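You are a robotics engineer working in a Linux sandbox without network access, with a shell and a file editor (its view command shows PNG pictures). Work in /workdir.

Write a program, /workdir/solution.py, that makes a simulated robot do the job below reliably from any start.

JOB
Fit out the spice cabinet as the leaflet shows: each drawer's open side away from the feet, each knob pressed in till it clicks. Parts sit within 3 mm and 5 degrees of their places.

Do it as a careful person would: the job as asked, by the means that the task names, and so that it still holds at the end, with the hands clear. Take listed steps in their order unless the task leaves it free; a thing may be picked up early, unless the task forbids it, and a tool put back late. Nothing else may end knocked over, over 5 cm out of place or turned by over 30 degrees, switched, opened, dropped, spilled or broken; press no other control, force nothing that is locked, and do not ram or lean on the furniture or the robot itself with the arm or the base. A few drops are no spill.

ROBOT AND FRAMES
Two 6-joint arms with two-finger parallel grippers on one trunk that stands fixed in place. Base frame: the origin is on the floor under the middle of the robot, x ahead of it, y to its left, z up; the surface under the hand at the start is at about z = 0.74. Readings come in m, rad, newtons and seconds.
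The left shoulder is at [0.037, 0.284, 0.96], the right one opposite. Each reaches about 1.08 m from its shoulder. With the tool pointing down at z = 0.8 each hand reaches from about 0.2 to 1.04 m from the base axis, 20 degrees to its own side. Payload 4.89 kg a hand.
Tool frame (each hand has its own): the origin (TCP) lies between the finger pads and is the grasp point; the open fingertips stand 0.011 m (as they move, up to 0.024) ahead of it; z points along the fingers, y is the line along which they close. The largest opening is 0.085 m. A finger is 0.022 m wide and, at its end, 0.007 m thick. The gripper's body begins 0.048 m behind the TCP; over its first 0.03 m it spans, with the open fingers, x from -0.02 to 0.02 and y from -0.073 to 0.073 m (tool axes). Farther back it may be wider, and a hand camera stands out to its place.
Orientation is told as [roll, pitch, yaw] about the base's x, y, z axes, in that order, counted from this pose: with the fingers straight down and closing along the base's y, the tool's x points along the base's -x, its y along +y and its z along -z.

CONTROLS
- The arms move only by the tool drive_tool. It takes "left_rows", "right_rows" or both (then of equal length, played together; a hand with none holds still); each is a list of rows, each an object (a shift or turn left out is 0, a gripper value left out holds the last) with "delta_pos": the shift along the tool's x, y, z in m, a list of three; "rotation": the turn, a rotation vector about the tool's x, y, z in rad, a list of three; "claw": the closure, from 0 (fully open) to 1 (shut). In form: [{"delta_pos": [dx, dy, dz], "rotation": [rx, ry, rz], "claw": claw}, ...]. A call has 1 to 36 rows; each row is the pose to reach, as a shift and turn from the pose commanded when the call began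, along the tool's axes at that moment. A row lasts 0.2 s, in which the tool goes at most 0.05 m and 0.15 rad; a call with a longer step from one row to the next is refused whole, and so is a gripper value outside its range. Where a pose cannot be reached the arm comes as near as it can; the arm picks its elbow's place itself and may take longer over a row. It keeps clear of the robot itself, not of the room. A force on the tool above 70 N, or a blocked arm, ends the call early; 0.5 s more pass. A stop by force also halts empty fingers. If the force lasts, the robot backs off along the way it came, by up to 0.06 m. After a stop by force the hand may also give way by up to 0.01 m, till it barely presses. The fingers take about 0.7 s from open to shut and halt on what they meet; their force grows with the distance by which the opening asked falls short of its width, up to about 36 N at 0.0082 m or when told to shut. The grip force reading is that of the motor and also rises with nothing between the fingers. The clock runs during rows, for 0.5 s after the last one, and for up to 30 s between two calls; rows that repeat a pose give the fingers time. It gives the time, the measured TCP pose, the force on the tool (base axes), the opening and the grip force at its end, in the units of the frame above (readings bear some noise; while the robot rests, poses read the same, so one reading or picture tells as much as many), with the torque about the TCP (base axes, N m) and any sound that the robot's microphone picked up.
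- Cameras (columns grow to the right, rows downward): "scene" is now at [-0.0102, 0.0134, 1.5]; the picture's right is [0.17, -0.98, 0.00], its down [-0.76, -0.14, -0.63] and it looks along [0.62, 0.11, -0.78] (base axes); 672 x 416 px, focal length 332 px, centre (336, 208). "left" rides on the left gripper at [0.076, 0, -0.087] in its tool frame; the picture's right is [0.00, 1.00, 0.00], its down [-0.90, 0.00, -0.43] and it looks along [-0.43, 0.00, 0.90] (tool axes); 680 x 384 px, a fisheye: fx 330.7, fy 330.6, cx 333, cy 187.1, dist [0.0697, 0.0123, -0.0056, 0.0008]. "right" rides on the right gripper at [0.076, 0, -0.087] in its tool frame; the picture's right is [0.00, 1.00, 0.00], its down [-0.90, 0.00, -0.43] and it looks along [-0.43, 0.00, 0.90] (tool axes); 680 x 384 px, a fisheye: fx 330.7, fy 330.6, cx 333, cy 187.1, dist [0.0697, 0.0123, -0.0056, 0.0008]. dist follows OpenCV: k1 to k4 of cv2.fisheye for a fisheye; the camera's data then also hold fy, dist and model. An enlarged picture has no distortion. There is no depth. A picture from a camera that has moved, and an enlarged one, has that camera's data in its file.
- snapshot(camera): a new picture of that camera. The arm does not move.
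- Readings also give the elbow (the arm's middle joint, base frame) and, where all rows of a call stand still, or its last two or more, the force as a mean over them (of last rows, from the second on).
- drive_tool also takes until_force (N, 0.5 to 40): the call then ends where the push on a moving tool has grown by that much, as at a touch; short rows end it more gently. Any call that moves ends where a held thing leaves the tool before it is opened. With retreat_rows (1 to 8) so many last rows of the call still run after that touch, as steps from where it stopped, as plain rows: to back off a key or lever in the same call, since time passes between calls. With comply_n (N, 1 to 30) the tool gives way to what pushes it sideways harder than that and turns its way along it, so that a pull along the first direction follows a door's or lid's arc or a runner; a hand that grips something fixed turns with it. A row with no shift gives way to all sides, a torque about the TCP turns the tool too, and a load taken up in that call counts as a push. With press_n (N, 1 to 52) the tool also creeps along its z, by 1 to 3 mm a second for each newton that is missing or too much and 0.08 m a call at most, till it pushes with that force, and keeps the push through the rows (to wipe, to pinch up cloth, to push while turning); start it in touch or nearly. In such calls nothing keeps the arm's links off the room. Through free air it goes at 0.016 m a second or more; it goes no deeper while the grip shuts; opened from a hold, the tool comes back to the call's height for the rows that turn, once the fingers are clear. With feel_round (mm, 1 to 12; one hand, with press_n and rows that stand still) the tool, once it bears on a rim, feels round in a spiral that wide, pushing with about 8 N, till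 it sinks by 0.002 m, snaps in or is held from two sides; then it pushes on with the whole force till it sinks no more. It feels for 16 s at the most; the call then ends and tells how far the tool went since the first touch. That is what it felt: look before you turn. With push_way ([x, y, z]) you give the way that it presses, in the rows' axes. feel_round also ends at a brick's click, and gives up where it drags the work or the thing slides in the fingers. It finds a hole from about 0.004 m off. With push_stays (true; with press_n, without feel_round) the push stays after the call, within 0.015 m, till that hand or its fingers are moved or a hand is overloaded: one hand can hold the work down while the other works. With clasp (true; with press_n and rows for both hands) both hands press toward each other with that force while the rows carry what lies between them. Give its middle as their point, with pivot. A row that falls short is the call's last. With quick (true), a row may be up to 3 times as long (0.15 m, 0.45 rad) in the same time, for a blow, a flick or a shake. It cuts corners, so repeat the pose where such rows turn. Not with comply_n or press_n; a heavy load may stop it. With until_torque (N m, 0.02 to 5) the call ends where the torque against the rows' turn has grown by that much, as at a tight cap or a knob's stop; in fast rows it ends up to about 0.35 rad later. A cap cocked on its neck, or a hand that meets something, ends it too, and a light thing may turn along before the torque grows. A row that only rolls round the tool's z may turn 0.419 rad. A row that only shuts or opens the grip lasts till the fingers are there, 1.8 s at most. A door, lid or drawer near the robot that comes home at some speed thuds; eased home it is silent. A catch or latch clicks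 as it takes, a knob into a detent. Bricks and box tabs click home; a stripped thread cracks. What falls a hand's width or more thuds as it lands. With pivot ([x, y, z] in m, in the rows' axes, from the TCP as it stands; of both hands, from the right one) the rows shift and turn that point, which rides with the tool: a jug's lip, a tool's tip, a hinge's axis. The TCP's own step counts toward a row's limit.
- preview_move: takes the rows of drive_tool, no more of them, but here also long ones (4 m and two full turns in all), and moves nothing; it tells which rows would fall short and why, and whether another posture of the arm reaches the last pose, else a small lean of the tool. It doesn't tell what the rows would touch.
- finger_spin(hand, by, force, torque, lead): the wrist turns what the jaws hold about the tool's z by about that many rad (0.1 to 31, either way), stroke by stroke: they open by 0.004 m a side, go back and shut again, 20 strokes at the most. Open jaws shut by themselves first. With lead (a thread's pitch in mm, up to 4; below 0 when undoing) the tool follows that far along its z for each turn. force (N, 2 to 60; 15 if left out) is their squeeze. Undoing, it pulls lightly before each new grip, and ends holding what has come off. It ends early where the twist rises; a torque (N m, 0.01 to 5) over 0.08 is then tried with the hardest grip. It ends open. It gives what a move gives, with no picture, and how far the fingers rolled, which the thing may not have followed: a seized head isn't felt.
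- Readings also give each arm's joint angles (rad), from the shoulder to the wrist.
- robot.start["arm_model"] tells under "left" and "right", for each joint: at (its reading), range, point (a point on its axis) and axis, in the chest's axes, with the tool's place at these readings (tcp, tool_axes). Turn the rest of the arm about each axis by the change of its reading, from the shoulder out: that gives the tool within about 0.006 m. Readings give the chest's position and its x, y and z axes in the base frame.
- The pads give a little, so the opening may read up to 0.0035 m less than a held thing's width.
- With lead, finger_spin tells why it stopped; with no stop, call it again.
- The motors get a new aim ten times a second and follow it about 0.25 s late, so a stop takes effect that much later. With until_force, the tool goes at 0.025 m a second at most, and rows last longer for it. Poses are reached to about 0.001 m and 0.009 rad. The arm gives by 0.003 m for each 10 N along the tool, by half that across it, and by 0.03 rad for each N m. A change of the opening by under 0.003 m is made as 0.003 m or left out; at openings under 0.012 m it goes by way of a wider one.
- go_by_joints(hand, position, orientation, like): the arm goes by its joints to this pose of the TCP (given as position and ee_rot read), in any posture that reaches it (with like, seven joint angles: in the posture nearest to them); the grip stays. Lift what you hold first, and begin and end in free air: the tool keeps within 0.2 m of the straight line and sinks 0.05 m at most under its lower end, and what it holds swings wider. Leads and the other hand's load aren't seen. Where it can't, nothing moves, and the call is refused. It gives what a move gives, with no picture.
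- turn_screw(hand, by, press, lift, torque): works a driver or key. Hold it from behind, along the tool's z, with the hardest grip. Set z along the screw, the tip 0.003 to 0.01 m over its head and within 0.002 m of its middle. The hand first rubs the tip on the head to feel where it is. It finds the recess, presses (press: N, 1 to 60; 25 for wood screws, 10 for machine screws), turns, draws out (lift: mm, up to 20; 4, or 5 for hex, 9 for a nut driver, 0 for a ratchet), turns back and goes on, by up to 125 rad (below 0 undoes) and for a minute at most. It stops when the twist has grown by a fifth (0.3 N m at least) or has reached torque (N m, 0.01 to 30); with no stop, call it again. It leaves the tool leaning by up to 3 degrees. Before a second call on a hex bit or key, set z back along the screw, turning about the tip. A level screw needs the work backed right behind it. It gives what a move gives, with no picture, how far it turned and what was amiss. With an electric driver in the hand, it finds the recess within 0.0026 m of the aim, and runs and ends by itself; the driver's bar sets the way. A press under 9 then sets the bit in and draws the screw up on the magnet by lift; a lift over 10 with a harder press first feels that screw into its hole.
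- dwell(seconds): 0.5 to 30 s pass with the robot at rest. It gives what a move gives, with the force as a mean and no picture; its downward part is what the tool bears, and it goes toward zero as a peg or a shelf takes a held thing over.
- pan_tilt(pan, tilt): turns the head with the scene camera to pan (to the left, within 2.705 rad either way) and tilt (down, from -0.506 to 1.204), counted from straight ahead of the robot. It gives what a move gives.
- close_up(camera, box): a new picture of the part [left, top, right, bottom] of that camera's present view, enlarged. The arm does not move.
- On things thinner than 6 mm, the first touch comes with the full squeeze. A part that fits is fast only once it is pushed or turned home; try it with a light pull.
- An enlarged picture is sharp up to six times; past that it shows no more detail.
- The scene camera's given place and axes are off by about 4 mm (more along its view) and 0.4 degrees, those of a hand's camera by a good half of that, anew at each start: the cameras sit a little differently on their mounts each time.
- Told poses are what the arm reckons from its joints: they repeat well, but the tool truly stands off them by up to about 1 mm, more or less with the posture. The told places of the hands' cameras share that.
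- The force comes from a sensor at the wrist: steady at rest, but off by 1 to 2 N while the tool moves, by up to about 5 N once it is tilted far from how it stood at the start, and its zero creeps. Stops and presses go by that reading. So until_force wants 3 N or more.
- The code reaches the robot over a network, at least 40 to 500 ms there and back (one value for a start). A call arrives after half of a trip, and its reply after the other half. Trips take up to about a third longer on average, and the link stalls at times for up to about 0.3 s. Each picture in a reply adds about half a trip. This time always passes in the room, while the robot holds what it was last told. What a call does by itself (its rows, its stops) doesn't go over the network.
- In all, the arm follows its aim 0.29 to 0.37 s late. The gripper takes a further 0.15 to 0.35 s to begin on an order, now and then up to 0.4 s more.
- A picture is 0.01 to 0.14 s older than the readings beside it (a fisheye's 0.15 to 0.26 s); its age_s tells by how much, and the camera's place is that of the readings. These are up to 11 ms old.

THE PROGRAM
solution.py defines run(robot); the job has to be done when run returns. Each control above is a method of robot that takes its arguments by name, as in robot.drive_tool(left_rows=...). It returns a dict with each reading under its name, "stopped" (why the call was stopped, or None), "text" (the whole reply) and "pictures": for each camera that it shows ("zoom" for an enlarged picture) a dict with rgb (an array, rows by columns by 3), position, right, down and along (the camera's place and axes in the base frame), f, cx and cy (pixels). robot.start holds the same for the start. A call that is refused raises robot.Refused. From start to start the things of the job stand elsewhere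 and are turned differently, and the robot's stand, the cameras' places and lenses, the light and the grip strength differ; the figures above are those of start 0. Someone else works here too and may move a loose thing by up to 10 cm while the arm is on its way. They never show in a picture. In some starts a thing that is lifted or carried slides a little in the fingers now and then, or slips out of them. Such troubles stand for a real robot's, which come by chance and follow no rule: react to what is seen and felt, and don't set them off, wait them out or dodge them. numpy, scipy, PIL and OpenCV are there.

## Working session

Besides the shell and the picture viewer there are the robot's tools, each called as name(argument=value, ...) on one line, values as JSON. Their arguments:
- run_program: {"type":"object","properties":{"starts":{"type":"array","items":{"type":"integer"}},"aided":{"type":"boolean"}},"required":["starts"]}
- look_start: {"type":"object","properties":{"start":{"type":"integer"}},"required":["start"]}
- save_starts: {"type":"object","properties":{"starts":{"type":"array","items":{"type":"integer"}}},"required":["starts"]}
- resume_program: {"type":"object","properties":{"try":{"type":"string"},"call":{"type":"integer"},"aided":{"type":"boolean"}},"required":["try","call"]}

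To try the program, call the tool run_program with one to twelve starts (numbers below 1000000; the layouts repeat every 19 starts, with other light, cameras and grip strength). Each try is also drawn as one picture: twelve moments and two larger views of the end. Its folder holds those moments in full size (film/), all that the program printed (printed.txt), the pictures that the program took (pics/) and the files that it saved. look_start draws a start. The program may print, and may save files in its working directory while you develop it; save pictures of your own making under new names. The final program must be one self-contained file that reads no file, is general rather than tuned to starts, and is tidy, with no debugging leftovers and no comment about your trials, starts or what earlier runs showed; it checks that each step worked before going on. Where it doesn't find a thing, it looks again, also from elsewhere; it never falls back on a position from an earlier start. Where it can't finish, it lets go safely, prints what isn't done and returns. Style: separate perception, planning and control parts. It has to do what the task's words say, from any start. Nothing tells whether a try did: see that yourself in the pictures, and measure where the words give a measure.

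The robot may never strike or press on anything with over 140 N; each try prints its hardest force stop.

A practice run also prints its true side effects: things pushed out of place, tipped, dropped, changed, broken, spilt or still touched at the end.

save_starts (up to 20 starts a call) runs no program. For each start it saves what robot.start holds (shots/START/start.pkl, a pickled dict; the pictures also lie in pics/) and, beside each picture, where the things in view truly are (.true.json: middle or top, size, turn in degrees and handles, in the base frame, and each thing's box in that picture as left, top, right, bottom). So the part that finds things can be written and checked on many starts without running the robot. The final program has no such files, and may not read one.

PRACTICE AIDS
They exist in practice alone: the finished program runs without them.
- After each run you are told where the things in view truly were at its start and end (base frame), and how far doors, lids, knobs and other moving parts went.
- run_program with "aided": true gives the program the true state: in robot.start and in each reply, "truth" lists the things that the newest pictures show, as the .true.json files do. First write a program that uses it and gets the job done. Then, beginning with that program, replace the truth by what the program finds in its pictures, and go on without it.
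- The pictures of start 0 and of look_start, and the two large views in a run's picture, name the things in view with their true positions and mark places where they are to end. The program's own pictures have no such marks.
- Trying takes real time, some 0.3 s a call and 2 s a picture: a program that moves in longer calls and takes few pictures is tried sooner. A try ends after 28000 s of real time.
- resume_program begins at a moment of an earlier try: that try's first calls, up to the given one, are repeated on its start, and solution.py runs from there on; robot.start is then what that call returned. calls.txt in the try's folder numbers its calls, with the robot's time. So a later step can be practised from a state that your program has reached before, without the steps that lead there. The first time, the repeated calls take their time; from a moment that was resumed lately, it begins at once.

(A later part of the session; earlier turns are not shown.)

```bash
cd /workdir && ls && wc -l src/*.py && cat x6.py && cat dbg.py && cat build.sh tr.sh res.sh
```

```text
body.py
build.sh
col.py
core.py
dbg.py
dev.py
ed.py
fit0.py
fit1.py
fit2.py
lg.py
lib0.py
meas1.py
meas2.py
meas3.py
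mont.py
off.py
old
pic.py
pics
res.sh
runs
shots
solution.py
src
start0
t_cal.py
t_car.py
t_chroma.py
t_col.py
t_det.py
t_fix.py
t_gr.py
t_ik.py
t_k.py
t_k2.py
t_k3.py
t_leaf.py
t_meas.py
t_noise.py
t_pl.py
t_plan.py
t_plan2.py
t_rev.py
t_route.py
t_self.py
t_self2.py
t_sup.py
t_sv.py
t_wh.py
tmp
tr.sh
x0.py
x1.py
x2.py
x3.py
x4.py
x5.py
x6.py
   123 src/a_geometry.py
   321 src/b_models.py
   395 src/c_perception.py
   496 src/d_scene.py
    64 src/e_kinematics.py
   293 src/f_planning.py
   192 src/g_control.py
   412 src/h_job.py
  2296 total

DROP['p']=1
_steps=Job.steps
Job.steps=lambda s:itertools.islice(_steps(s),2)
wrap(Job,'get_bearings',after=lambda r,c,s:DROP.__setitem__('rng',np.random.default_rng(int(abs(s.scene.carcass.frame[1,3])*1e6))))


# ---------------- development tracing ----------------
import pickle, time, traceback, os
LOG=[]; OUT=open('trace.txt','w'); TRUTH={}; T0=time.process_time(); NCALL=[0]; VERBOSE=True
def say(*a):
    print('[%d]'%NCALL[0],*a,file=OUT,flush=True)
def mm(v,n=1): return str(np.round(np.asarray(v)*1000,n).tolist()).replace(' ','')
def dpose(a,b,shape=None):
    p=(a[:3,3]-b[:3,3]) if shape is None else apply(a,shape.middle)-apply(b,shape.middle)
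    return mm(p)+str(np.round(rotation_vector(a@inverse(b))/DEG,1).tolist()).replace(' ','')
class Spy:
    def __init__(s,robot): s.robot=robot; s.start=robot.start; s.Refused=robot.Refused; s.truth=robot.start.get('truth',[]); s.last=None
    def __getattr__(s,n):
        f=getattr(s.robot,n)
        def call(**k):
            if n=='drive_tool' and DROP.get('row') is not None: r=dropping(f,k)
            else: r=f(**k); NCALL[0]+=1
            if n=='close_up': s.last=r['pictures']['zoom']; s.truth=r.get('truth',[])
            extra=[l for l in r['text'].split('\n') if any(w in l.lower() for w in ('click','thud','sound','heard','slid','left the'))]
            if (r.get('stopped') and 'as much as was asked' not in r['stopped']) or extra: say('   !',n,(r.get('stopped') or '')[:400].split('the force on the tool changed')[0],extra,[ (k_,v) for k_,v in r.items() if 'sound' in k_ or 'heard' in k_])
            return r
        return call
def wrap(cls,name,before=None,after=None):
    f=getattr(cls,name) if not isinstance(cls,dict) else cls[name]
    def g(*a,**k):
        c=before(*a,**k) if before else None
        try: r=f(*a,**k)
        except Mishap as e:
            if not getattr(e,'said',0): say('MISHAP in',name,e); e.said=1
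            raise
        if after: after(r,c,*a,**k)
        return r
    if isinstance(cls,dict): cls[name]=g
    else: setattr(cls,name,g)
JOB=[None]; SPY=[None]
def near_truth(t):
    c=[x for x in SPY[0].truth if np.linalg.norm(np.array(x['centre'])-t.middle)<0.02]
    if not c: return ''
    x=min(c,key=lambda x:np.linalg.norm(np.array(x['centre'])-t.middle))
    return ' ~%s e%s tilt%s dyaw%.1f'%(x['name'][:12],mm(t.middle-x['centre']),x['tilt'],(heading(t.frame)/DEG-x['yaw']-90+180)%360-180)
def tdesc(t): return 'None' if t is None else '%s %s tilt%.1f b%.2f'%(t.shape.name,mm(t.middle,0),tilt(t.frame)/DEG,t.belief)+near_truth(t)
def keep(v,c,owner,*a,**k):
    v.pic=SPY[0].last; v.n=NCALL[0]; v.hand=getattr(owner,'hand','scene')
def snapshot_things(things): return [(t.shape.name if t.shape else None,t.frame.copy(),t.boxes) for t in things]
def vdump(v): return dict(pic=dict(v.pic,rgb=cv2.imencode('.jpg',v.rgb,[1,96])[1]),tool=v.tool,gap=v.gap,correction=v.correction,mount=vars(v.mount).copy(),hand=v.hand,n=v.n,screens=snapshot_things(v.screens))
def record(tag,views,things,**k):
    LOG.append(dict(tag=tag,n=NCALL[0],views=[vdump(v) for v in views],things=snapshot_things(things),scene=scene_dump(),**k))
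def scene_dump():
    S=JOB[0].scene
    return dict(carcass=S.carcass.frame.copy(),fixtures=snapshot_things(S.fixtures),loose=snapshot_things(S.loose),fitted=snapshot_things(S.fitted))
G=globals()
wrap(Arm,'picture',after=keep); wrap(Head,'picture',after=keep)
wrap(Scene,'update',before=lambda s,v,near=None:(list(s.loose),time.process_time(),record('update',v,[],near=near)),after=lambda r,c,s,v,near=None:(say(' update %.0fs'%(time.process_time()-c[1]),*['\n      gone '+tdesc(t) for t in c[0] if t not in s.loose],*['\n      new '+tdesc(t) for t in s.loose if t not in c[0]]),record('updated',v,s.loose) if len(v)>4 else 0))
wrap(Scene,'refine',after=lambda r,c,s,t,v:(say(' refine',r,tdesc(t),*([[None if h is None else round(float(h),2) for h in hollowness(t,v,s.screens(t))]] if t.shape in DRAWERS else [])),record('refine',v,[t])))
wrap(G,'align',after=lambda r,c,v,a,th:say('   align',v.hand,dpose(r@a.frame,a.frame),'sup%.2f'%support(a.shape,a.frame,[v],th),'n',len(EdgeProbe(v,a.shape,a.frame,MM,th).points)))
wrap(G,'in_hand',after=lambda r,c,p,v,tool,th:(say('   in_hand',dpose(inverse(tool)@r.frame,inverse(tool)@p.frame,p.shape),tdesc(r),['%.2f'%support(r.shape,r.frame,[x],th) for x in v]),record('in_hand',v,[r],prior=p.frame,tool=tool)))
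wrap(Job,'take',before=lambda s,a,p,t:(say(' take',a.hand,'c%.1f w%.0f pick%.0f(cam%+.1f) place%.0f rel%.1f'%(t.cost,t.width*1000,180-tilt(p.frame@t.grip)/DEG,(p.frame@t.grip)[2,0],180-tilt(t.goal@t.grip)/DEG,t.release*1000)),p.frame.copy())[1],
     after=lambda r,c,s,a,p,t:say('   taken gap%.1f'%(a.gap*1000),'refit',dpose(p.frame,c,p.shape),'off',dpose(a.load.frame,inverse(t.grip),p.shape)))
wrap(Job,'attempt',before=lambda s,seat:(save_state(),say('ATTEMPT',seat.shape.name,mm(seat.top),'cpu%.0f'%(time.process_time()-T0))))
wrap(Job,'press',after=lambda r,c,*a:say('   pressed',mm(r)))
wrap(Job,'inspect',after=lambda r,c,s,seat:say('   inspect',tdesc(r),dpose(r.frame,seat.frame) if r else ''))
wrap(Job,'put_down',after=lambda r,c,s,*a:say('   put down',tdesc(s.scene.loose[-1])))
for n in ('examine','insert','finish','stage'): wrap(Job,n)
for n in ('search','look_round','recover','unload','take_stock'): wrap(Job,n,before=lambda s,*a,n=n:say(' '+n.upper(),*[mm(x,0) for x in a if isinstance(x,np.ndarray)]))
wrap(Arm,'look')
wrap(Job,'get_bearings',after=lambda r,c,s:say('bearings',mm(s.scene.carcass.frame[:3,3]),[mm(a.offset[:3,3]) for a in s.arms.values()],[t.shape.name for t in s.scene.fixtures]))
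STEPS=[None]
def nudged_(r,c,a,offset=(0,0,0),twist=(0,0,0)):
    if STEPS[0] is not None:
        if not STEPS[0]: STEPS.append(a.force); STEPS[0].append('')
        else: STEPS[0].append('%s>%s'%(''.join('%+d'%round(x/a.STEP) for x in offset).replace('+0','.'),','.join('%.1f'%x for x in a.force-STEPS[-1])))
wrap(Arm,'nudge',after=nudged_)
wrap(Arm,'feel_in',before=lambda *a:STEPS.__setitem__(0,[]),after=lambda r,c,a,*k:(say('   feel',r,len(STEPS[0]),' '.join(STEPS[0][2:])),STEPS.__setitem__(0,None)))
wrap(Arm,'glide',after=lambda r,c,a,goal,force=None:say('   glide f%s left'%force,mm(a.tool[:3,3]-goal[:3,3]),'F',np.round(a.force,1)) if force and (not r or force>8) else 0)
def save_state():
    J=JOB[0]
    pickle.dump(dict(scene=scene_dump(),arms={h:(a.offset,vars(a.mount)) for h,a in J.arms.items()},head=(vars(J.head.mount),J.head.view.told),start=dict({k:v for k,v in SPY[0].start.items() if k!='truth'},pictures={c:dict(p,rgb=p['rgb'].shape) for c,p in SPY[0].start['pictures'].items()})),open('state%d.pkl'%NCALL[0],'wb'))
def run(robot):
    SPY[0]=Spy(robot)
    try:
        if 'STATE' in G: return resume(robot)
        JOB[0]=Job(SPY[0]); main(JOB[0])
    except Exception:
        say(traceback.format_exc()); print(traceback.format_exc()[-600:])
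    finally:
        say('END cpu%.0f'%(time.process_time()-T0)); pickle.dump(LOG,open('log.pkl','wb'))
def main(job): job.run()
def resume(robot):
    import base64
    d=pickle.loads(base64.b64decode(STATE)); NCALL[0]=d['n']
    st=dict(d['start']); st.update({k:v for k,v in robot.start.items() if k!='pictures'})
    st['pictures']={c:dict(p,rgb=np.zeros(getattr(p['rgb'],'shape',p['rgb']),np.uint8)) for c,p in d['start']['pictures'].items()}
    SPY[0].start=st; J=JOB[0]=Job(SPY[0]); J.unseen=[]
    names={s.name:s for s in list(KIT)+[CARCASS,MAT,RACK,LEAFLET]}; names['holder']=HOLDERS[PARTITION]
    S=J.scene=Scene(d['scene']['carcass'])
    for k in ('fixtures','loose','fitted'): setattr(S,k,[Thing(names[n],f,b) for n,f,b in d['scene'][k]])
    for h,a in J.arms.items(): a.offset=d['arms'][h][0]; vars(a.mount).update(d['arms'][h][1])
    vars(J.head.mount).update(d['head'][0]); J.head.view.told=d['head'][1]
    J.get_bearings=lambda:0
    resumed(J)
def resumed(job): job.run()
Seat_init=Seat.__init__
def seat_init(s,*a):
    Seat_init(s,*a); s.part=next((t for t in JOB[0].scene.fitted if t.shape is s.shape and difference(t.frame,s.frame)[0]<0.01),None)
Seat.__init__=seat_init
wrap(Scene,'follow_carcass',before=lambda s,v:s.carcass.frame.copy(),after=lambda r,c,s,v:say('   carcass',r,dpose(s.carcass.frame,c),'sup%.2f'%support(CARCASS,s.carcass.frame,[v],s.screens(s.carcass))) if not r or difference(c,s.carcass.frame)[0]>0.0005 else 0)

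DROP={'row':None,'p':0,'done':{},'kinds':None,'rng':np.random.default_rng(1),'most':1}
def dropping(f,k):
    hand='left' if 'left_rows' in k else 'right'; rows=k[hand+'_rows']; a=JOB[0].arms[hand]
    if DROP['row']>=len(rows):
        DROP['row']-=len(rows); NCALL[0]+=1; return f(**k)
    i=DROP['row']; DROP['row']=None; rows=[dict(r) for r in rows[:i+2]]
    rows[i]['claw']=max(0,1-(a.gap+0.012)/0.085)
    f(**{hand+'_rows':rows}); r=dict(f(**{hand+'_rows':[{'claw':1.0}]})); NCALL[0]+=2
    r['stopped']='TEST the held thing left the tool'; r['text']+='\n'+r['stopped']
    return r
_plan_route=plan_route
def plan_route(linkage,start,goal,gap,things,load=None):
    route=_plan_route(linkage,start,goal,gap,things,load)
    if load is not None and route is not None:
        key=DROP.get('seat')
        if DROP['p'] and DROP['done'].get(key,0)<DROP['most'] and (DROP['kinds'] is None or load.shape in DROP['kinds']):
            DROP['done'][key]=DROP['done'].get(key,0)+1
            if DROP['rng'].random()<DROP['p']: DROP['row']=int(DROP['rng'].integers(len(route))); say('   will drop at row',DROP['row'],'of',len(route))
    return route
wrap(Job,'fill',before=lambda s,seat:DROP.__setitem__('seat',id(seat)))
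wrap(G,'trace_board',before=lambda *a:time.process_time(),after=lambda r,c,*a:say('   traced %.0fs'%(time.process_time()-c),tdesc(r)))
def truth_after(r,c,s,p):
    for x in SPY[0].truth:
        if 'tilt' in x and 'knob' not in x['name'] or 'knob' in x['name'] and DROP.get('knobs'):
            q=np.array(x['centre'])
            if np.linalg.norm((q-p)[:2])<0.25 and not any(np.linalg.norm(t.middle-q)<0.006 for t in s.scene.loose+s.scene.fitted) and any(w in x['name'] for w in ('shelf','partition','drawer','knob')): say('   UNKNOWN',x['name'],mm(q,0),'tilt',x['tilt'],'yaw',x['yaw'])
    LOG.append(dict(tag='truth',n=NCALL[0],views=[],things=[],scene=scene_dump(),truth=SPY[0].truth))
wrap(Job,'look_round',after=truth_after)
wrap(Job,'steps',after=lambda r,c,s:0)
#!/bin/bash
cd /workdir; cat src/[a-z]_*.py > core.py; cp core.py solution.py
if [ -n "$1" ]; then cat dbg.py $1 >> solution.py; fi
#!/bin/bash
# tr.sh run [from] [to] : compact trace
awk -v a=${2:-0} -v b=${3:-99999} '{ if (match($0,/^\[[0-9]+\]/)) n=substr($0,2,RLENGTH-2)+0; if (n>=a && n<=b) print }' runs/$1/trace.txt | grep -v "glide f1[02] \|^      \(gone\|new\) knob" | cut -c1-${W:-260}
#!/bin/bash
# res.sh run n [extra.py]
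cd /workdir; ./build.sh ${3:-x0.py}
python - <<PY >> solution.py
import pickle,base64
d=pickle.load(open('runs/$1/state$2.pkl','rb')); d['n']=$2
for p in d['start']['pictures'].values(): p['rgb']=getattr(p['rgb'],'shape',p['rgb'])
print('STATE=%r'%base64.b64encode(pickle.dumps(d)))
PY
```

```bash
cd /workdir && cat src/a_geometry.py src/b_models.py src/c_perception.py
```

```text
"""Fit out the spice cabinet: shelves, partitions, drawers and knobs, in the leaflet's order.

The file has five parts: geometry and part models, perception, planning, control, and the job.
Poses are 4 x 4 matrices; lengths are in metres unless they are multiplied by MM.
"""
import itertools

import cv2
import numpy as np
from scipy.spatial.transform import Rotation

# ======================================================================================
# Geometry
# ======================================================================================

MM = 0.001
DEG = np.pi / 180
UP = np.array([0.0, 0.0, 1.0])
HANDS = ("left", "right")


def pose(position=(0, 0, 0), axes=None):
    matrix = np.eye(4)
    matrix[:3, 3] = position
    if axes is not None:
        matrix[:3, :3] = axes
    return matrix


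def shift(x=0.0, y=0.0, z=0.0):
    return pose((x, y, z))


def turn(x=0.0, y=0.0, z=0.0):
    """A pose that only turns, by a rotation vector."""
    return pose(axes=Rotation.from_rotvec([x, y, z]).as_matrix())


def inverse(frame):
    return np.linalg.inv(frame)


def apply(frame, points):
    """Points of a frame in its parent's coordinates; frames may be stacked."""
    points = np.asarray(points, float)
    if frame.ndim == 2:
        return points @ frame[:3, :3].T + frame[:3, 3]
    return points @ np.swapaxes(frame[:, :3, :3], 1, 2) + frame[:, None, :3, 3]


def unit(vectors):
    vectors = np.asarray(vectors, float)
    return vectors / np.maximum(np.linalg.norm(vectors, axis=-1, keepdims=True), 1e-12)


def rotation_vector(axes):
    return Rotation.from_matrix(axes[:3, :3]).as_rotvec()


def nudged(frame, step, about=None):
    """The frame shifted by step[:3] and turned by step[3:] about a point (its origin)."""
    about = frame[:3, 3] if about is None else about
    return pose(about + step[:3]) @ turn(*step[3:]) @ pose(-about) @ frame


def difference(first, second):
    """Distance and angle between two poses."""
    return (np.linalg.norm(first[:3, 3] - second[:3, 3]),
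            np.linalg.norm(rotation_vector(first @ inverse(second))))


def heading(frame):
    return np.arctan2(frame[1, 0], frame[0, 0])


def tilt(frame):
    """Angle between a frame's z and the vertical."""
    return np.arccos(np.clip(frame[2, 2], -1, 1))


def swing(start, end):
    """Rotation vector of the shortest turn from one unit vector to another."""
    axis = np.cross(start, end)
    if np.linalg.norm(axis) < 1e-9:
        axis = np.cross(start, np.eye(3)[np.argmin(np.abs(start))])
    return unit(axis) * np.arccos(np.clip(start @ end, -1, 1))


def frame_along(position, z_axis):
    """Some frame at a position with the given z axis."""
    return pose(position) @ turn(*swing(UP, unit(z_axis)))


def box(x, y, z):
    """Low and high corner of a box from its three spans in millimetres."""
    return np.sort(np.array([x, y, z], float), axis=1).T * MM


def box_corners(corners):
    return np.array(list(itertools.product(*corners.T)))


def box_distance(points, boxes):
    """Signed distance of points from the nearest of some boxes, all in one frame."""
    nearest = np.inf
    for low, high in boxes:
        beyond = np.maximum(low - points, points - high)
        outside = np.sqrt(np.square(np.maximum(beyond, 0)).sum(-1))
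        nearest = np.minimum(nearest, outside + np.minimum(beyond.max(-1), 0))
    return nearest


def sight_blocked(eye, points, boxes):
    """Whether a box lies between the eye and each point, all in one frame."""
    ray = points - eye
    ray = np.where(np.abs(ray) < 1e-12, 1e-12, ray)
    blocked = np.zeros(ray.shape[:-1], bool)
    for low, high in boxes:
        first, second = (low - eye) / ray, (high - eye) / ray
        enters = np.minimum(first, second).max(-1)
        leaves = np.maximum(first, second).min(-1)
        blocked |= (enters < leaves) & (enters < 1) & (leaves > 0)
    return blocked


# ======================================================================================
# Models of the parts and of the hand (sizes in millimetres)
# ======================================================================================

TABLE_HEIGHT = 0.74
MAT_THICKNESS = 9 * MM
CARCASS_DEPTH = 76 * MM
GROOVE_PLACES = (-32, 0, 32)
OTHER, RED, WOOD, BLUE, WHITE, GREY, DARK = range(7)


def box_edges(corners, bevel, faces="xXyYzZ"):
    """Edges of a box that border one of the named faces (capitals are the high sides)."""
    edges = []
    for (first, high1), (second, high2) in itertools.combinations(
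            itertools.product(range(3), (0, 1)), 2):
        named = ("xX", "yY", "zZ")[first][high1] in faces or ("xX", "yY", "zZ")[second][high2] in faces
        if first == second or not named:
            continue
        ends = corners.copy()
        ends[:, first], ends[:, second] = corners[high1, first], corners[high2, second]
        edges.append((ends[0], ends[1], np.eye(3)[first] * (2 * high1 - 1),
                      np.eye(3)[second] * (2 * high2 - 1), bevel * MM))
    return edges


def top_outline(corners_xy, height, bevel):
    """Edges of a level face along a path that has the face on its left."""
    points = np.array([(x, y, height) for x, y in corners_xy], float) * MM
    return [(start, end, UP, unit(np.cross(end - start, UP)), bevel * MM)
            for start, end in zip(points, points[1:])]


def notched(start, end, notches, width, depth):
    """Path from start toward end with notches to its left, at offsets from its middle."""
    start, end = np.array(start, float), np.array(end, float)
    along = unit(end - start)
    left = np.array([-along[1], along[0]])
    path = [start]
    for offset in sorted(notches):
        middle = (start + end) / 2 + offset * along
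        path += [middle + side * along * width / 2 + deep * left * depth
                 for side, deep in ((-1, 0), (-1, 1), (1, 1), (1, 0))]
    return path


def ring(radius, height, count, outward=1):
    """Short edges round a circle in a level face."""
    angles = np.linspace(0, 2 * np.pi, count + 1)[::outward]
    return top_outline(np.c_[np.cos(angles), np.sin(angles)] * radius, height, 0.0)


class Shape:
    """A rigid thing made of coloured boxes, with the edges that show in a picture."""

    def __init__(self, name, blocks, edges, spacing, spins=(0,), walls=None):
        self.name = name
        self.boxes = np.array([corners for corners, _ in blocks])
        self.walls = self.boxes if walls is None else np.array(walls)
        self.cores = self.boxes
        self.colour = blocks[0][1]
        self.spins = [turn(z=spin * DEG) for spin in spins]
        self.corners = np.concatenate([box_corners(corners) for corners in self.boxes])
        self.middle = (self.corners.min(0) + self.corners.max(0)) / 2
        self.radius = np.linalg.norm(self.corners - self.middle, axis=1).max()
        self._sample_surface(blocks, spacing * MM)
        self._sample_edges(edges, spacing * MM / 3)

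    def _sample_surface(self, blocks, spacing):
        rows = []
        for (corners, colour), axis, high in itertools.product(blocks, range(3), (0, 1)):
            size = corners[1] - corners[0]
            counts = np.maximum(np.round(size / spacing), 1).astype(int)
            counts[axis] = 1
            cells = (np.indices(counts).reshape(3, -1).T + 0.5) / counts
            cells[:, axis] = high
            normal = np.eye(3)[axis] * (2 * high - 1)
            area = np.prod(np.delete(size / counts, axis))
            rows += [(*point, *normal, area, colour) for point in corners[0] + cells * size
                     if box_distance(point + 0.1 * MM * normal, self.boxes) > 0]
        rows = np.array(rows)
        self.points, self.normals = rows[:, :3], rows[:, 3:6]
        self.areas, self.colours = rows[:, 6], rows[:, 7].astype(int)

    def _sample_edges(self, edges, spacing):
        rows = []
        for start, end, first, second, bevel in edges:
            length = np.linalg.norm(end - start)
            count = max(1, int(round(length / spacing)))
            margin = min(1.5 * MM, 0.3 * length) / length
            for share in margin + (1 - 2 * margin) * (np.arange(count) + 0.5) / count:
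                axis_point = start + share * (end - start) - bevel * (first + second)
                rows.append((*axis_point, *unit(end - start), *first, *second, bevel))
        self.edges = np.array(rows)

    def hides(self, eye, points):
        return sight_blocked(eye, points, self.walls)

    def outline(self, eye):
        """Edge points seen from the eye, their directions and how unsharp each one is."""
        centres, directions, first, second, bevel = np.split(self.edges, [3, 6, 9, 12], axis=1)
        sight = unit(eye - centres)
        faces_seen = ((first * sight).sum(1) > 0).astype(int) + ((second * sight).sum(1) > 0)
        between = unit(first + second)
        grazing = unit(np.cross(directions, sight))
        grazing *= np.sign((grazing * between).sum(1))[:, None]
        crease = (faces_seen == 2)[:, None]
        points = centres + bevel * np.where(crease, between, grazing)
        lifted = centres + bevel * (first + second) + 0.2 * MM * between
        seen = (faces_seen > 0) & ~self.hides(eye, lifted)
        return points[seen], directions[seen], (bevel * np.where(crease, 0.5, 0.1))[seen, 0]


class Knob(Shape):
    """A turned knob; its origin is under the collar and z runs from the peg to the head."""

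    PROFILE = np.array([(0, -8), (2, -8), (2.9, -7), (2.9, 0), (7.5, 0), (7.5, 2), (4.9, 5.2),
                        (5.5, 8.2), (10.5, 11.4), (10.5, 19.1), (9.1, 20.2), (5.2, 21.6),
                        (0, 22.1)]) * MM
    GRIP_HEIGHT = 15.3 * MM

    def __init__(self):
        super().__init__("knob", [(box((-10, 10), (-10, 10), (0, 22)), WHITE),
                                  (box((-3, 3), (-3, 3), (-8, 0)), WOOD)], [], 4)
        self.cores = np.array([box((-7.4, 7.4), (-7.4, 7.4), (11.4, 19.1)), box((-5.6, 5.6), (-5.6, 5.6), (0, 2))])
        steps = np.diff(self.PROFILE, axis=0)
        self.slopes = unit(steps[:, ::-1] * [1, -1])
        self.corners = np.concatenate([self._circle(*vertex, 12) for vertex in self.PROFILE[[1, 4, 8, 9, 11]]])
        rows = []
        for start, step, slope in zip(self.PROFILE, steps, self.slopes):
            bands = int(np.ceil(np.linalg.norm(step) / (3 * MM)))
            for radius, height in start + step * (np.arange(bands)[:, None] + 0.5) / bands:
                count = max(4, int(radius / (0.8 * MM)))
                area = 2 * np.pi * radius * np.linalg.norm(step) / (bands * count)
                rows += [(*point, *normal, area, WHITE if height >= 0 else WOOD) for point, normal
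                         in zip(self._circle(radius, height, count), self._circle(*slope, count))]
        rows = np.array(rows)
        self.points, self.normals = rows[:, :3], rows[:, 3:6]
        self.areas, self.colours = rows[:, 6], rows[:, 7].astype(int)

    @staticmethod
    def _circle(radius, height, count, start=0.0):
        angles = start + np.arange(count) * 2 * np.pi / count
        return np.c_[radius * np.cos(angles), radius * np.sin(angles), np.full(count, height)]

    def hides(self, eye, points):
        heights = self.PROFILE[1:, 1] + np.arange(len(self.PROFILE) - 1) * 1e-9
        marched = points[..., None, :] + (unit(eye - points)[..., None, :]
                                          * np.arange(1, 26, 2)[:, None] * MM)
        allowed = np.interp(marched[..., 2], heights, self.PROFILE[1:, 0], left=0, right=0)
        return (np.hypot(marched[..., 0], marched[..., 1]) < allowed - 0.05 * MM).any(-1)

    def outline(self, eye):
        bearing, distance = np.arctan2(eye[1], eye[0]), np.hypot(eye[0], eye[1])
        points, directions = [], []
        for start, end, (outward, upward) in zip(self.PROFILE, self.PROFILE[1:], self.slopes):
            count = int(np.linalg.norm(end - start) / (0.7 * MM))
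            cosine = (start[0] - upward * (eye[2] - start[1]) / max(outward, 1e-6)) / distance
            if abs(cosine) < 1 and count:
                for angle in bearing + np.array([-1, 1]) * np.arccos(cosine):
                    low, high = self._circle(*start, 1, angle), self._circle(*end, 1, angle)
                    points.append(low + (high - low) * (np.arange(count)[:, None] + 1) / (count + 1))
                    directions.append(np.repeat(unit(high - low), count, axis=0))
        for vertex, before, after in zip(self.PROFILE[1:-1], self.slopes, self.slopes[1:]):
            if before[0] * after[1] - before[1] * after[0] > 0:
                count = int(vertex[0] / (0.2 * MM))
                circle = self._circle(*vertex, count)
                facing = [(self._circle(*slope, count) * (eye - circle)).sum(1) > 0
                          for slope in (before, after)]
                rim = circle[facing[0] != facing[1]]
                points.append(rim)
                directions.append(unit(np.cross(UP, rim)))
        points, directions = np.concatenate(points), np.concatenate(directions)
        seen = ~self.hides(eye, points)
        return points[seen], directions[seen], np.zeros(seen.sum())


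def make_carcass():
    """Origin in the middle of the rim; x runs from the feet to the cornice."""
    blocks = [box((-91, 91), (-106, 106), (-76, -70)), box((-91, -79), (-106, 106), (-70, 0)),
              box((79, 91), (-106, 106), (-70, 0)), box((-79, 79), (93, 106), (-70, 0)),
              box((-79, 79), (-106, -93), (-70, 0)), box((91, 105), (-117, 117), (-76, 10)),
              box((-103, -91), (74, 98), (-72, -2)), box((-103, -91), (-98, -74), (-72, -2))]
    inside = (notched((79, 93), (79, -93), (-32, 32), 6.8, 3)
              + notched((79, -93), (-79, -93), (-28, 28), 10.8, 4) + [(-79, -93)]
              + notched((-79, 93), (79, 93), (-28, 28), 10.8, 4) + [(79, 93)])
    outside = [(90, 106), (-91, 106), (-91, -106), (90, -106)]
    edges = top_outline(inside, 0, 0.5) + top_outline(outside, 0, 0.5)
    walls = [corners - [[0, 0, 0], [0, 0, 0.3 * MM]] for corners in blocks]
    return Shape("carcass", [(corners, RED) for corners in blocks], edges, 14,
                 spins=(0, 90, 180, 270), walls=walls)


def make_shelf(name, toward_cornice, toward_feet):
    """Origin in the middle; x runs through the thickness, toward the cornice."""
    solid = box((-5, 5), (-96.6, 96.6), (-35, 35))
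    path = (notched((5, -96.6), (5, 96.6), toward_cornice, 6.8, 3) + [(5, 96.6)]
            + notched((-5, 96.6), (-5, -96.6), toward_feet, 6.8, 3) + [(-5, -96.6), (5, -96.6)])
    edges = top_outline(path, 35, 0.5)
    edges += [edge for edge in box_edges(solid, 0.5, "zyY") if min(edge[0][2], edge[1][2]) < 0]
    for face, grooves in ((1, toward_cornice), (-1, toward_feet)):
        for middle, side in itertools.product(grooves, (-1, 1)):
            ends = np.array([(5 * face, middle + 3.4 * side, z) for z in (-35, 35)]) * MM
            edges.append((*ends, np.array([face, 0, 0]), np.array([0, -side, 0]), 0.3 * MM))
    shelf = Shape(name, [(solid, RED)], edges, 9, spins=(0, 180), walls=[solid - [[0, 0, 0], [0, 0, 0.3 * MM]]])
< truncated lines 331-571 >
...bels[(redness > -0.015) & self._stands_out(smooth[..., 0], labels == GREY)] = WHITE
            self._labels = labels
        return self._labels

    def _stands_out(self, brightness, neutral):
        """Neutral pixels that are well brighter than the neutral ones within some centimetres."""
        distance = (self.eye[2] - TABLE_HEIGHT) / max(0.5, -self.camera[2, 2])
        window = (int(0.07 * self.focal / distance) | 1,) * 2
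        weights = np.where(neutral, 1, 0.15).astype(np.float32)
        values = np.where(neutral, np.maximum(brightness, 0.6 * self.mount.level), 0.8 * self.mount.level)
        return neutral & (brightness * cv2.blur(weights, window) > 1.25 * cv2.blur(values * weights, window))


# ---- Fitting a shape's edges ----------------------------------------------------------

class EdgeProbe:
    """The contrast across each edge point that a view should show of a shape at a pose."""

    def __init__(self, view, shape, frame, reach, things=()):
        eye = view.eye
        points, directions, self.blur = shape.outline(apply(inverse(frame), eye))
        points, directions = apply(frame, points), directions @ frame[:3, :3].T
        pixels, depth = view.project(points)
        slant = np.linalg.norm(np.cross(directions, unit(points - eye)), axis=1)
        keep = view.inside(pixels, 5) & (slant > 0.25) & ~view.hidden(points, things)
        self.points, directions, pixels, self.blur = points[keep], directions[keep], pixels[keep], self.blur[keep]
        self.across = unit(np.cross(directions, self.points - eye))
        self.pixel = np.median(depth[keep]) / view.focal if keep.any() else MM
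        reach = max(reach, 2.5 * self.pixel)
        count = int(min(np.ceil(reach / (0.5 * self.pixel)), 60))
        self.offsets = np.linspace(-reach, reach, 2 * count + 1)
        self.strength = np.zeros((len(self.points), len(self.offsets)))
        if keep.any():
            self._measure(view, pixels, directions, 0.5 * max(2 * self.pixel, reach / count))

    def _measure(self, view, pixels, directions, half_step):
        along = unit(view.project(self.points + 0.1 * MM * directions)[0] - pixels)
        sideways = (view.project(self.points + 0.1 * MM * self.across)[0] - pixels) / (0.1 * MM)

        def sample(offsets):
            line = pixels[:, None] + sideways[:, None] * offsets[None, :, None]
            return sum(cv2.remap(view.contrast, (line + along[:, None] * run).astype(np.float32), None,
                                 cv2.INTER_LINEAR, borderMode=cv2.BORDER_REPLICATE)
                       for run in (-3, -1.5, 0, 1.5, 3)) / 5

        trust = view.trust[tuple(pixels.round().astype(int).T[::-1])][:, None]
        self.strength = np.linalg.norm(trust * (sample(self.offsets + half_step) - sample(self.offsets - half_step)), axis=2)

    def jacobian(self, about):
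        """How far each point moves across its edge for a shift and a turn about a point."""
        return np.c_[self.across, np.cross(self.points - about, self.across)]

    def peaks(self):
        """Offset to the picture's edge at each point, and whether there is one."""
        strength, rows = self.strength, np.arange(len(self.points))
        is_peak = (strength[:, 1:-1] >= strength[:, :-2]) & (strength[:, 1:-1] > strength[:, 2:])
        nearness = np.exp(-0.7 * (self.offsets[1:-1] / self.offsets[-1]) ** 2)
        merit = strength[:, 1:-1] * nearness * is_peak
        best = merit.argmax(1) + 1
        before, peak, after = (strength[rows, best + step] for step in (-1, 0, 1))
        fraction = np.clip(0.5 * (before - after) / np.minimum(before - 2 * peak + after, -1e-9), -1, 1)
        return (self.offsets[best] + fraction * (self.offsets[1] - self.offsets[0]),
                merit[rows, best - 1] > 0.045)

    def agreement(self):
        """Whether the picture has an edge right at each point."""
        offsets, found = self.peaks()
        return found & (np.abs(offsets) < 0.25 * MM + 0.8 * self.pixel + self.blur)


def robust_step(jacobian, offsets, scatter, spread, away, cutoff):
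    """Least-squares step that ignores stray edges and stays near a prior that lies `away` back."""
    step = np.zeros(jacobian.shape[1])
    prior = np.diag(1 / np.square(spread))
    for _ in range(6):
        weights = 1 / (1 + ((offsets - jacobian @ step) / cutoff) ** 2) / (3 * scatter) ** 2
        weighted = jacobian.T * weights
        step = np.linalg.solve(weighted @ jacobian + prior, weighted @ offsets - prior @ away)
    return step


def snap(shape, frame, views, spread, basis, things):
    """Search all round a pose for the one whose edges lie on the strongest contrast."""
    reach = min(2.5 * (max(spread[:3]) + 0.5 * shape.radius * max(spread[3:])), 30 * MM)
    about = apply(frame, shape.middle)
    probes = [EdgeProbe(view, shape, frame, reach, things) for view in views]
    steps = np.zeros((1, 6))
    for scale in (1, 0.45, 0.2, 0.1):
        trials = steps[RANDOM.integers(len(steps), size=1500)] + RANDOM.normal(size=(1500, 6)) * spread * scale
        steps = np.r_[steps, trials]
        scores = np.zeros(len(steps))
        for probe in probes:
            if len(probe.points):
                pitch = probe.offsets[1] - probe.offsets[0]
                width = 2 * int(0.12 * reach * scale / pitch) + 1
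                merit = cv2.dilate(np.tanh(probe.strength / 0.2).astype(np.float32), np.ones((1, width)))
                merit = cv2.blur(merit, (width, 1))
                index = np.round((steps @ (probe.jacobian(about) @ basis).T - probe.offsets[0]) / pitch).astype(int)
                scores += merit[np.arange(len(merit)), index.clip(0, merit.shape[1] - 1)].sum(1)
        steps = steps[np.argsort(-scores)[:25]]
    return nudged(frame, basis @ steps[0], about)


def spreads(position, angle):
    """Expected errors of a pose along and about three axes, from millimetres and degrees."""
    return np.maximum(np.r_[np.broadcast_to(position, 3) * MM, np.broadcast_to(angle, 3) * DEG], 1e-7)


def fit(shape, frame, views, spread, things=(), axes=np.eye(3)):
    """Pose near the given one, within a spread along some axes, at which the shape's edges meet those seen."""
    start, about, basis = frame, apply(frame, shape.middle), np.kron(np.eye(2), axes)
    frame = snap(shape, frame, views, spread, basis, things)
    for reach in np.array([2.0, 1.4, 1.0, 0.7, 0.7]) * MM:
        centre = apply(frame, shape.middle)
        rows = []
        for view in views:
            probe = EdgeProbe(view, shape, frame, reach, things)
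            offsets, found = probe.peaks()
            scatter = 0.04 * MM + 0.25 * probe.pixel + 0.5 * probe.blur
            rows.append(np.c_[probe.jacobian(centre), offsets, scatter][found])
        rows = np.concatenate(rows)
        away = np.r_[centre - about, rotation_vector(frame @ inverse(start))]
        step = robust_step(rows[:, :6] @ basis, rows[:, 6], rows[:, 7], spread, away @ basis, reach / 4 + rows[:, 7])
        frame = nudged(frame, basis @ step, centre)
    return frame


def support(shape, frame, views, things=()):
    """Share of the shape's visible edges that the views show at this pose."""
    agreed = np.concatenate([EdgeProbe(view, shape, frame, 1.2 * MM, things).agreement() for view in views])
    return agreed.sum() / max(len(agreed), 30)


def calibrate(views, carcass, carcass_spread, mount_spread):
    """Fit a camera's mount and the carcass's pose to views from several sides; return that pose."""
    mount, start = views[0].mount, carcass
    rough = [fit(CARCASS, carcass, [view], spreads(5, (0.3, 0.3, 0.7))) for view in views]
    spread = np.r_[carcass_spread, mount_spread]
    for round_, reach in enumerate(np.array([1.0, 2.0, 1.4, 1.0, 0.8, 0.8]) * MM):
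        rows = []
        for view, own in zip(views, rough):
            seen_at = own if round_ == 0 else carcass
            probe = EdgeProbe(view, CARCASS, seen_at, reach)
            offsets, found = probe.peaks()
            offsets += ((probe.points - apply(carcass @ inverse(seen_at), probe.points)) * probe.across).sum(1)
            by_camera = -probe.jacobian(view.eye) @ view.mount_axes
            scatter = 0.1 * MM + 0.25 * probe.pixel + 0.5 * probe.blur
            rows.append(np.c_[probe.jacobian(carcass[:3, 3]), by_camera, offsets, scatter][found])
        rows = np.concatenate(rows)
        away = np.r_[carcass[:3, 3] - start[:3, 3], rotation_vector(carcass @ inverse(start)), mount.error]
        cutoff = 2 * MM if round_ == 0 else reach / 3 + rows[:, 13]
        step = robust_step(rows[:, :12], rows[:, 12], rows[:, 13], spread, away, cutoff)
        carcass = nudged(carcass, step[:6])
        mount.error = mount.error + step[6:]
    return carcass


def learn_grey(view, carcass):
    """Take the camera's colour cast from the mat round the carcass."""
    angles = np.linspace(0, 2 * np.pi, 200)
    around = np.concatenate([np.c_[np.cos(angles), np.sin(angles), 0 * angles] * radius for radius in (0.15, 0.18)])
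    pixels = view.project(apply(carcass, around - CARCASS_DEPTH * UP))[0]
    column, row = pixels[view.inside(pixels)].astype(int).T
    colours = cv2.blur(view.rgb, (5, 5))[row, column]
    tints = chroma(colours)
    neutral = (np.abs(tints - view.mount.grey).max(1) < 0.2) & (colours.min(1) > 35)
    if neutral.sum() > 15:
        view.mount.grey = np.median(tints[neutral], axis=0)
        view.mount.level = float(np.median(colours[neutral, 0]))


# ---- Finding a shape by its colours ---------------------------------------------------

def colour_merits(view, shape, near, things):
    """Half-size maps of how well each pixel speaks for each colour class of a shape near a point."""
    labels = view.labels[::2, ::2]
    in_front = view.behind(things, max(0.02, np.linalg.norm(near - view.eye) - min(shape.radius, 0.03)))
    merits = np.zeros((DARK,) + labels.shape, np.float32)
    for colour in set(shape.colours):
        alike = [thing for thing in things if thing.shape.colour == colour or thing.shape is LEAFLET]
        explained = cv2.resize(view.behind(alike, 2.0), labels.shape[::-1]) > 0
        reward = 0.3 if colour == WOOD != shape.colour else np.where(explained, 0.3, 1.0)
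        merit = np.where(labels == colour, reward, -1.0)
        merit[(labels == DARK) | (cv2.resize(in_front, labels.shape[::-1]) > 0)] = 0
        if colour == WHITE:
            merit[(labels == GREY) & (merit < 0)] = -0.5
        merits[colour] = cv2.GaussianBlur(merit.astype(np.float32), (0, 0), 1.0)
    return merits


def colour_scores(shape, frames, views, merits):
    """How well the shape's surface, at each of many poses, covers pixels of its colours."""
    scores = np.zeros(len(frames))
    points = apply(frames, shape.points)
    for view, merit in zip(views, merits):
        eyes = np.einsum("nji,nj->ni", frames[:, :3, :3], view.eye - frames[:, :3, 3])[:, None]
        facing = np.maximum((unit(eyes - shape.points) * shape.normals).sum(-1), 0)
        if len(set(shape.colours)) > 1:
            facing *= ~sight_blocked(eyes, shape.points + 0.5 * MM * shape.normals, shape.cores)
        pixels, depth = view.project(points)
        column, row = np.moveaxis(np.clip(pixels, 0, view.size - 2).astype(int) // 2, -1, 0)
        nearness = (np.linalg.norm(view.eye - points.mean((0, 1))) / depth.clip(0.05)) ** 2
        scores += (merit[shape.colours, row, column] * view.inside(pixels) * facing * nearness) @ shape.areas
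    return scores / len(views)


def rested(shape, frames, low, high):
    """The poses moved up or down, as little as may be, till the shape's foot is between two heights."""
    foot = apply(frames, shape.corners)[..., 2].min(1)
    frames = frames.copy()
    frames[:, 2, 3] += np.clip(foot, low, high) - foot
    return frames


def guesses(shape, view, pixel, heights, count, attitude=None):
    """Random poses at which the main block covers a pixel, turned any way or about the vertical only."""
    frames = np.tile(np.eye(4), (count, 1, 1))
    if attitude is None:
        frames[:, :3, :3] = Rotation.from_quat(RANDOM.normal(size=(count, 4))).as_matrix()
    else:
        spins = Rotation.from_rotvec(np.outer(RANDOM.uniform(-np.pi, np.pi, count), UP))
        frames[:, :3, :3] = spins.as_matrix() @ attitude[:3, :3]
    foot = RANDOM.uniform(*heights, count)
    frames = rested(shape, frames, foot, foot)
    low, high = shape.boxes[0]
    anchors = apply(frames, ((low + high) / 2 + RANDOM.uniform(-0.25, 0.25, (count, 3)) * (high - low))[:, None])[:, 0]
    frames[:, :3, 3] += view.on_level(pixel, anchors[:, 2:]) - anchors
    return frames


def same_pose(shape, first, second, tolerance):
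    """Whether two poses put the shape's main block in the same room, however it is turned over."""
    corners = box_corners(shape.boxes[0]) if shape is not KNOB else np.outer([-8 * MM, 22 * MM], UP)
    corners = np.r_[corners, [shape.middle]]
    gaps = np.linalg.norm(apply(first, corners)[:, None] - apply(second, corners), axis=-1)
    return gaps.min(1).max() < tolerance


def colour_search(shape, frames, views, things, heights, spread, keep=3):
    """Improve the best of many poses by ever smaller random steps; return the best distinct ones."""
    near = apply(frames, shape.boxes[:1].mean(1)).mean((0, 1))
    merits = [colour_merits(view, shape, near, things) for view in views]

    def scored(trials):
        trials = rested(shape, trials, *heights)
        scores = np.concatenate([colour_scores(shape, part, views, merits)
                                 for part in np.array_split(trials, 1 + len(trials) // 500)])
        return trials, scores

    frames, scores = scored(frames)
    for lines, tries, scale in ((100, 8, 1), (50, 10, 0.7), (25, 14, 0.5), (25, 10, 0.35), (12, 20, 0.2), (12, 20, 0.12)):
        order = np.argsort(-scores)[:lines]
        frames, scores = frames[order], scores[order]
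        steps = RANDOM.normal(size=(len(frames) * tries, 6)) * spread * scale
        trials = np.repeat(frames, tries, axis=0)
        anchors = apply(trials, shape.boxes[:1].mean(1))[:, 0]
        turns = Rotation.from_rotvec(steps[:, 3:]).as_matrix()
        trials[:, :3, 3] = anchors + steps[:, :3] + np.einsum("nij,nj->ni", turns, trials[:, :3, 3] - anchors)
        trials[:, :3, :3] = turns @ trials[:, :3, :3]
        trials, trial_scores = scored(trials)
        best = trial_scores.reshape(-1, tries).argmax(1) + np.arange(len(frames)) * tries
        better = trial_scores[best] > scores
        frames[better], scores[better] = trials[best[better]], trial_scores[best[better]]
    distinct = []
    for index in np.argsort(-scores):
        if len(distinct) < keep and not any(
                same_pose(shape, frames[index], frames[other], 0.12 * shape.radius + 2 * MM) for other in distinct):
            distinct.append(index)
    return [(frames[index], scores[index]) for index in distinct]
```

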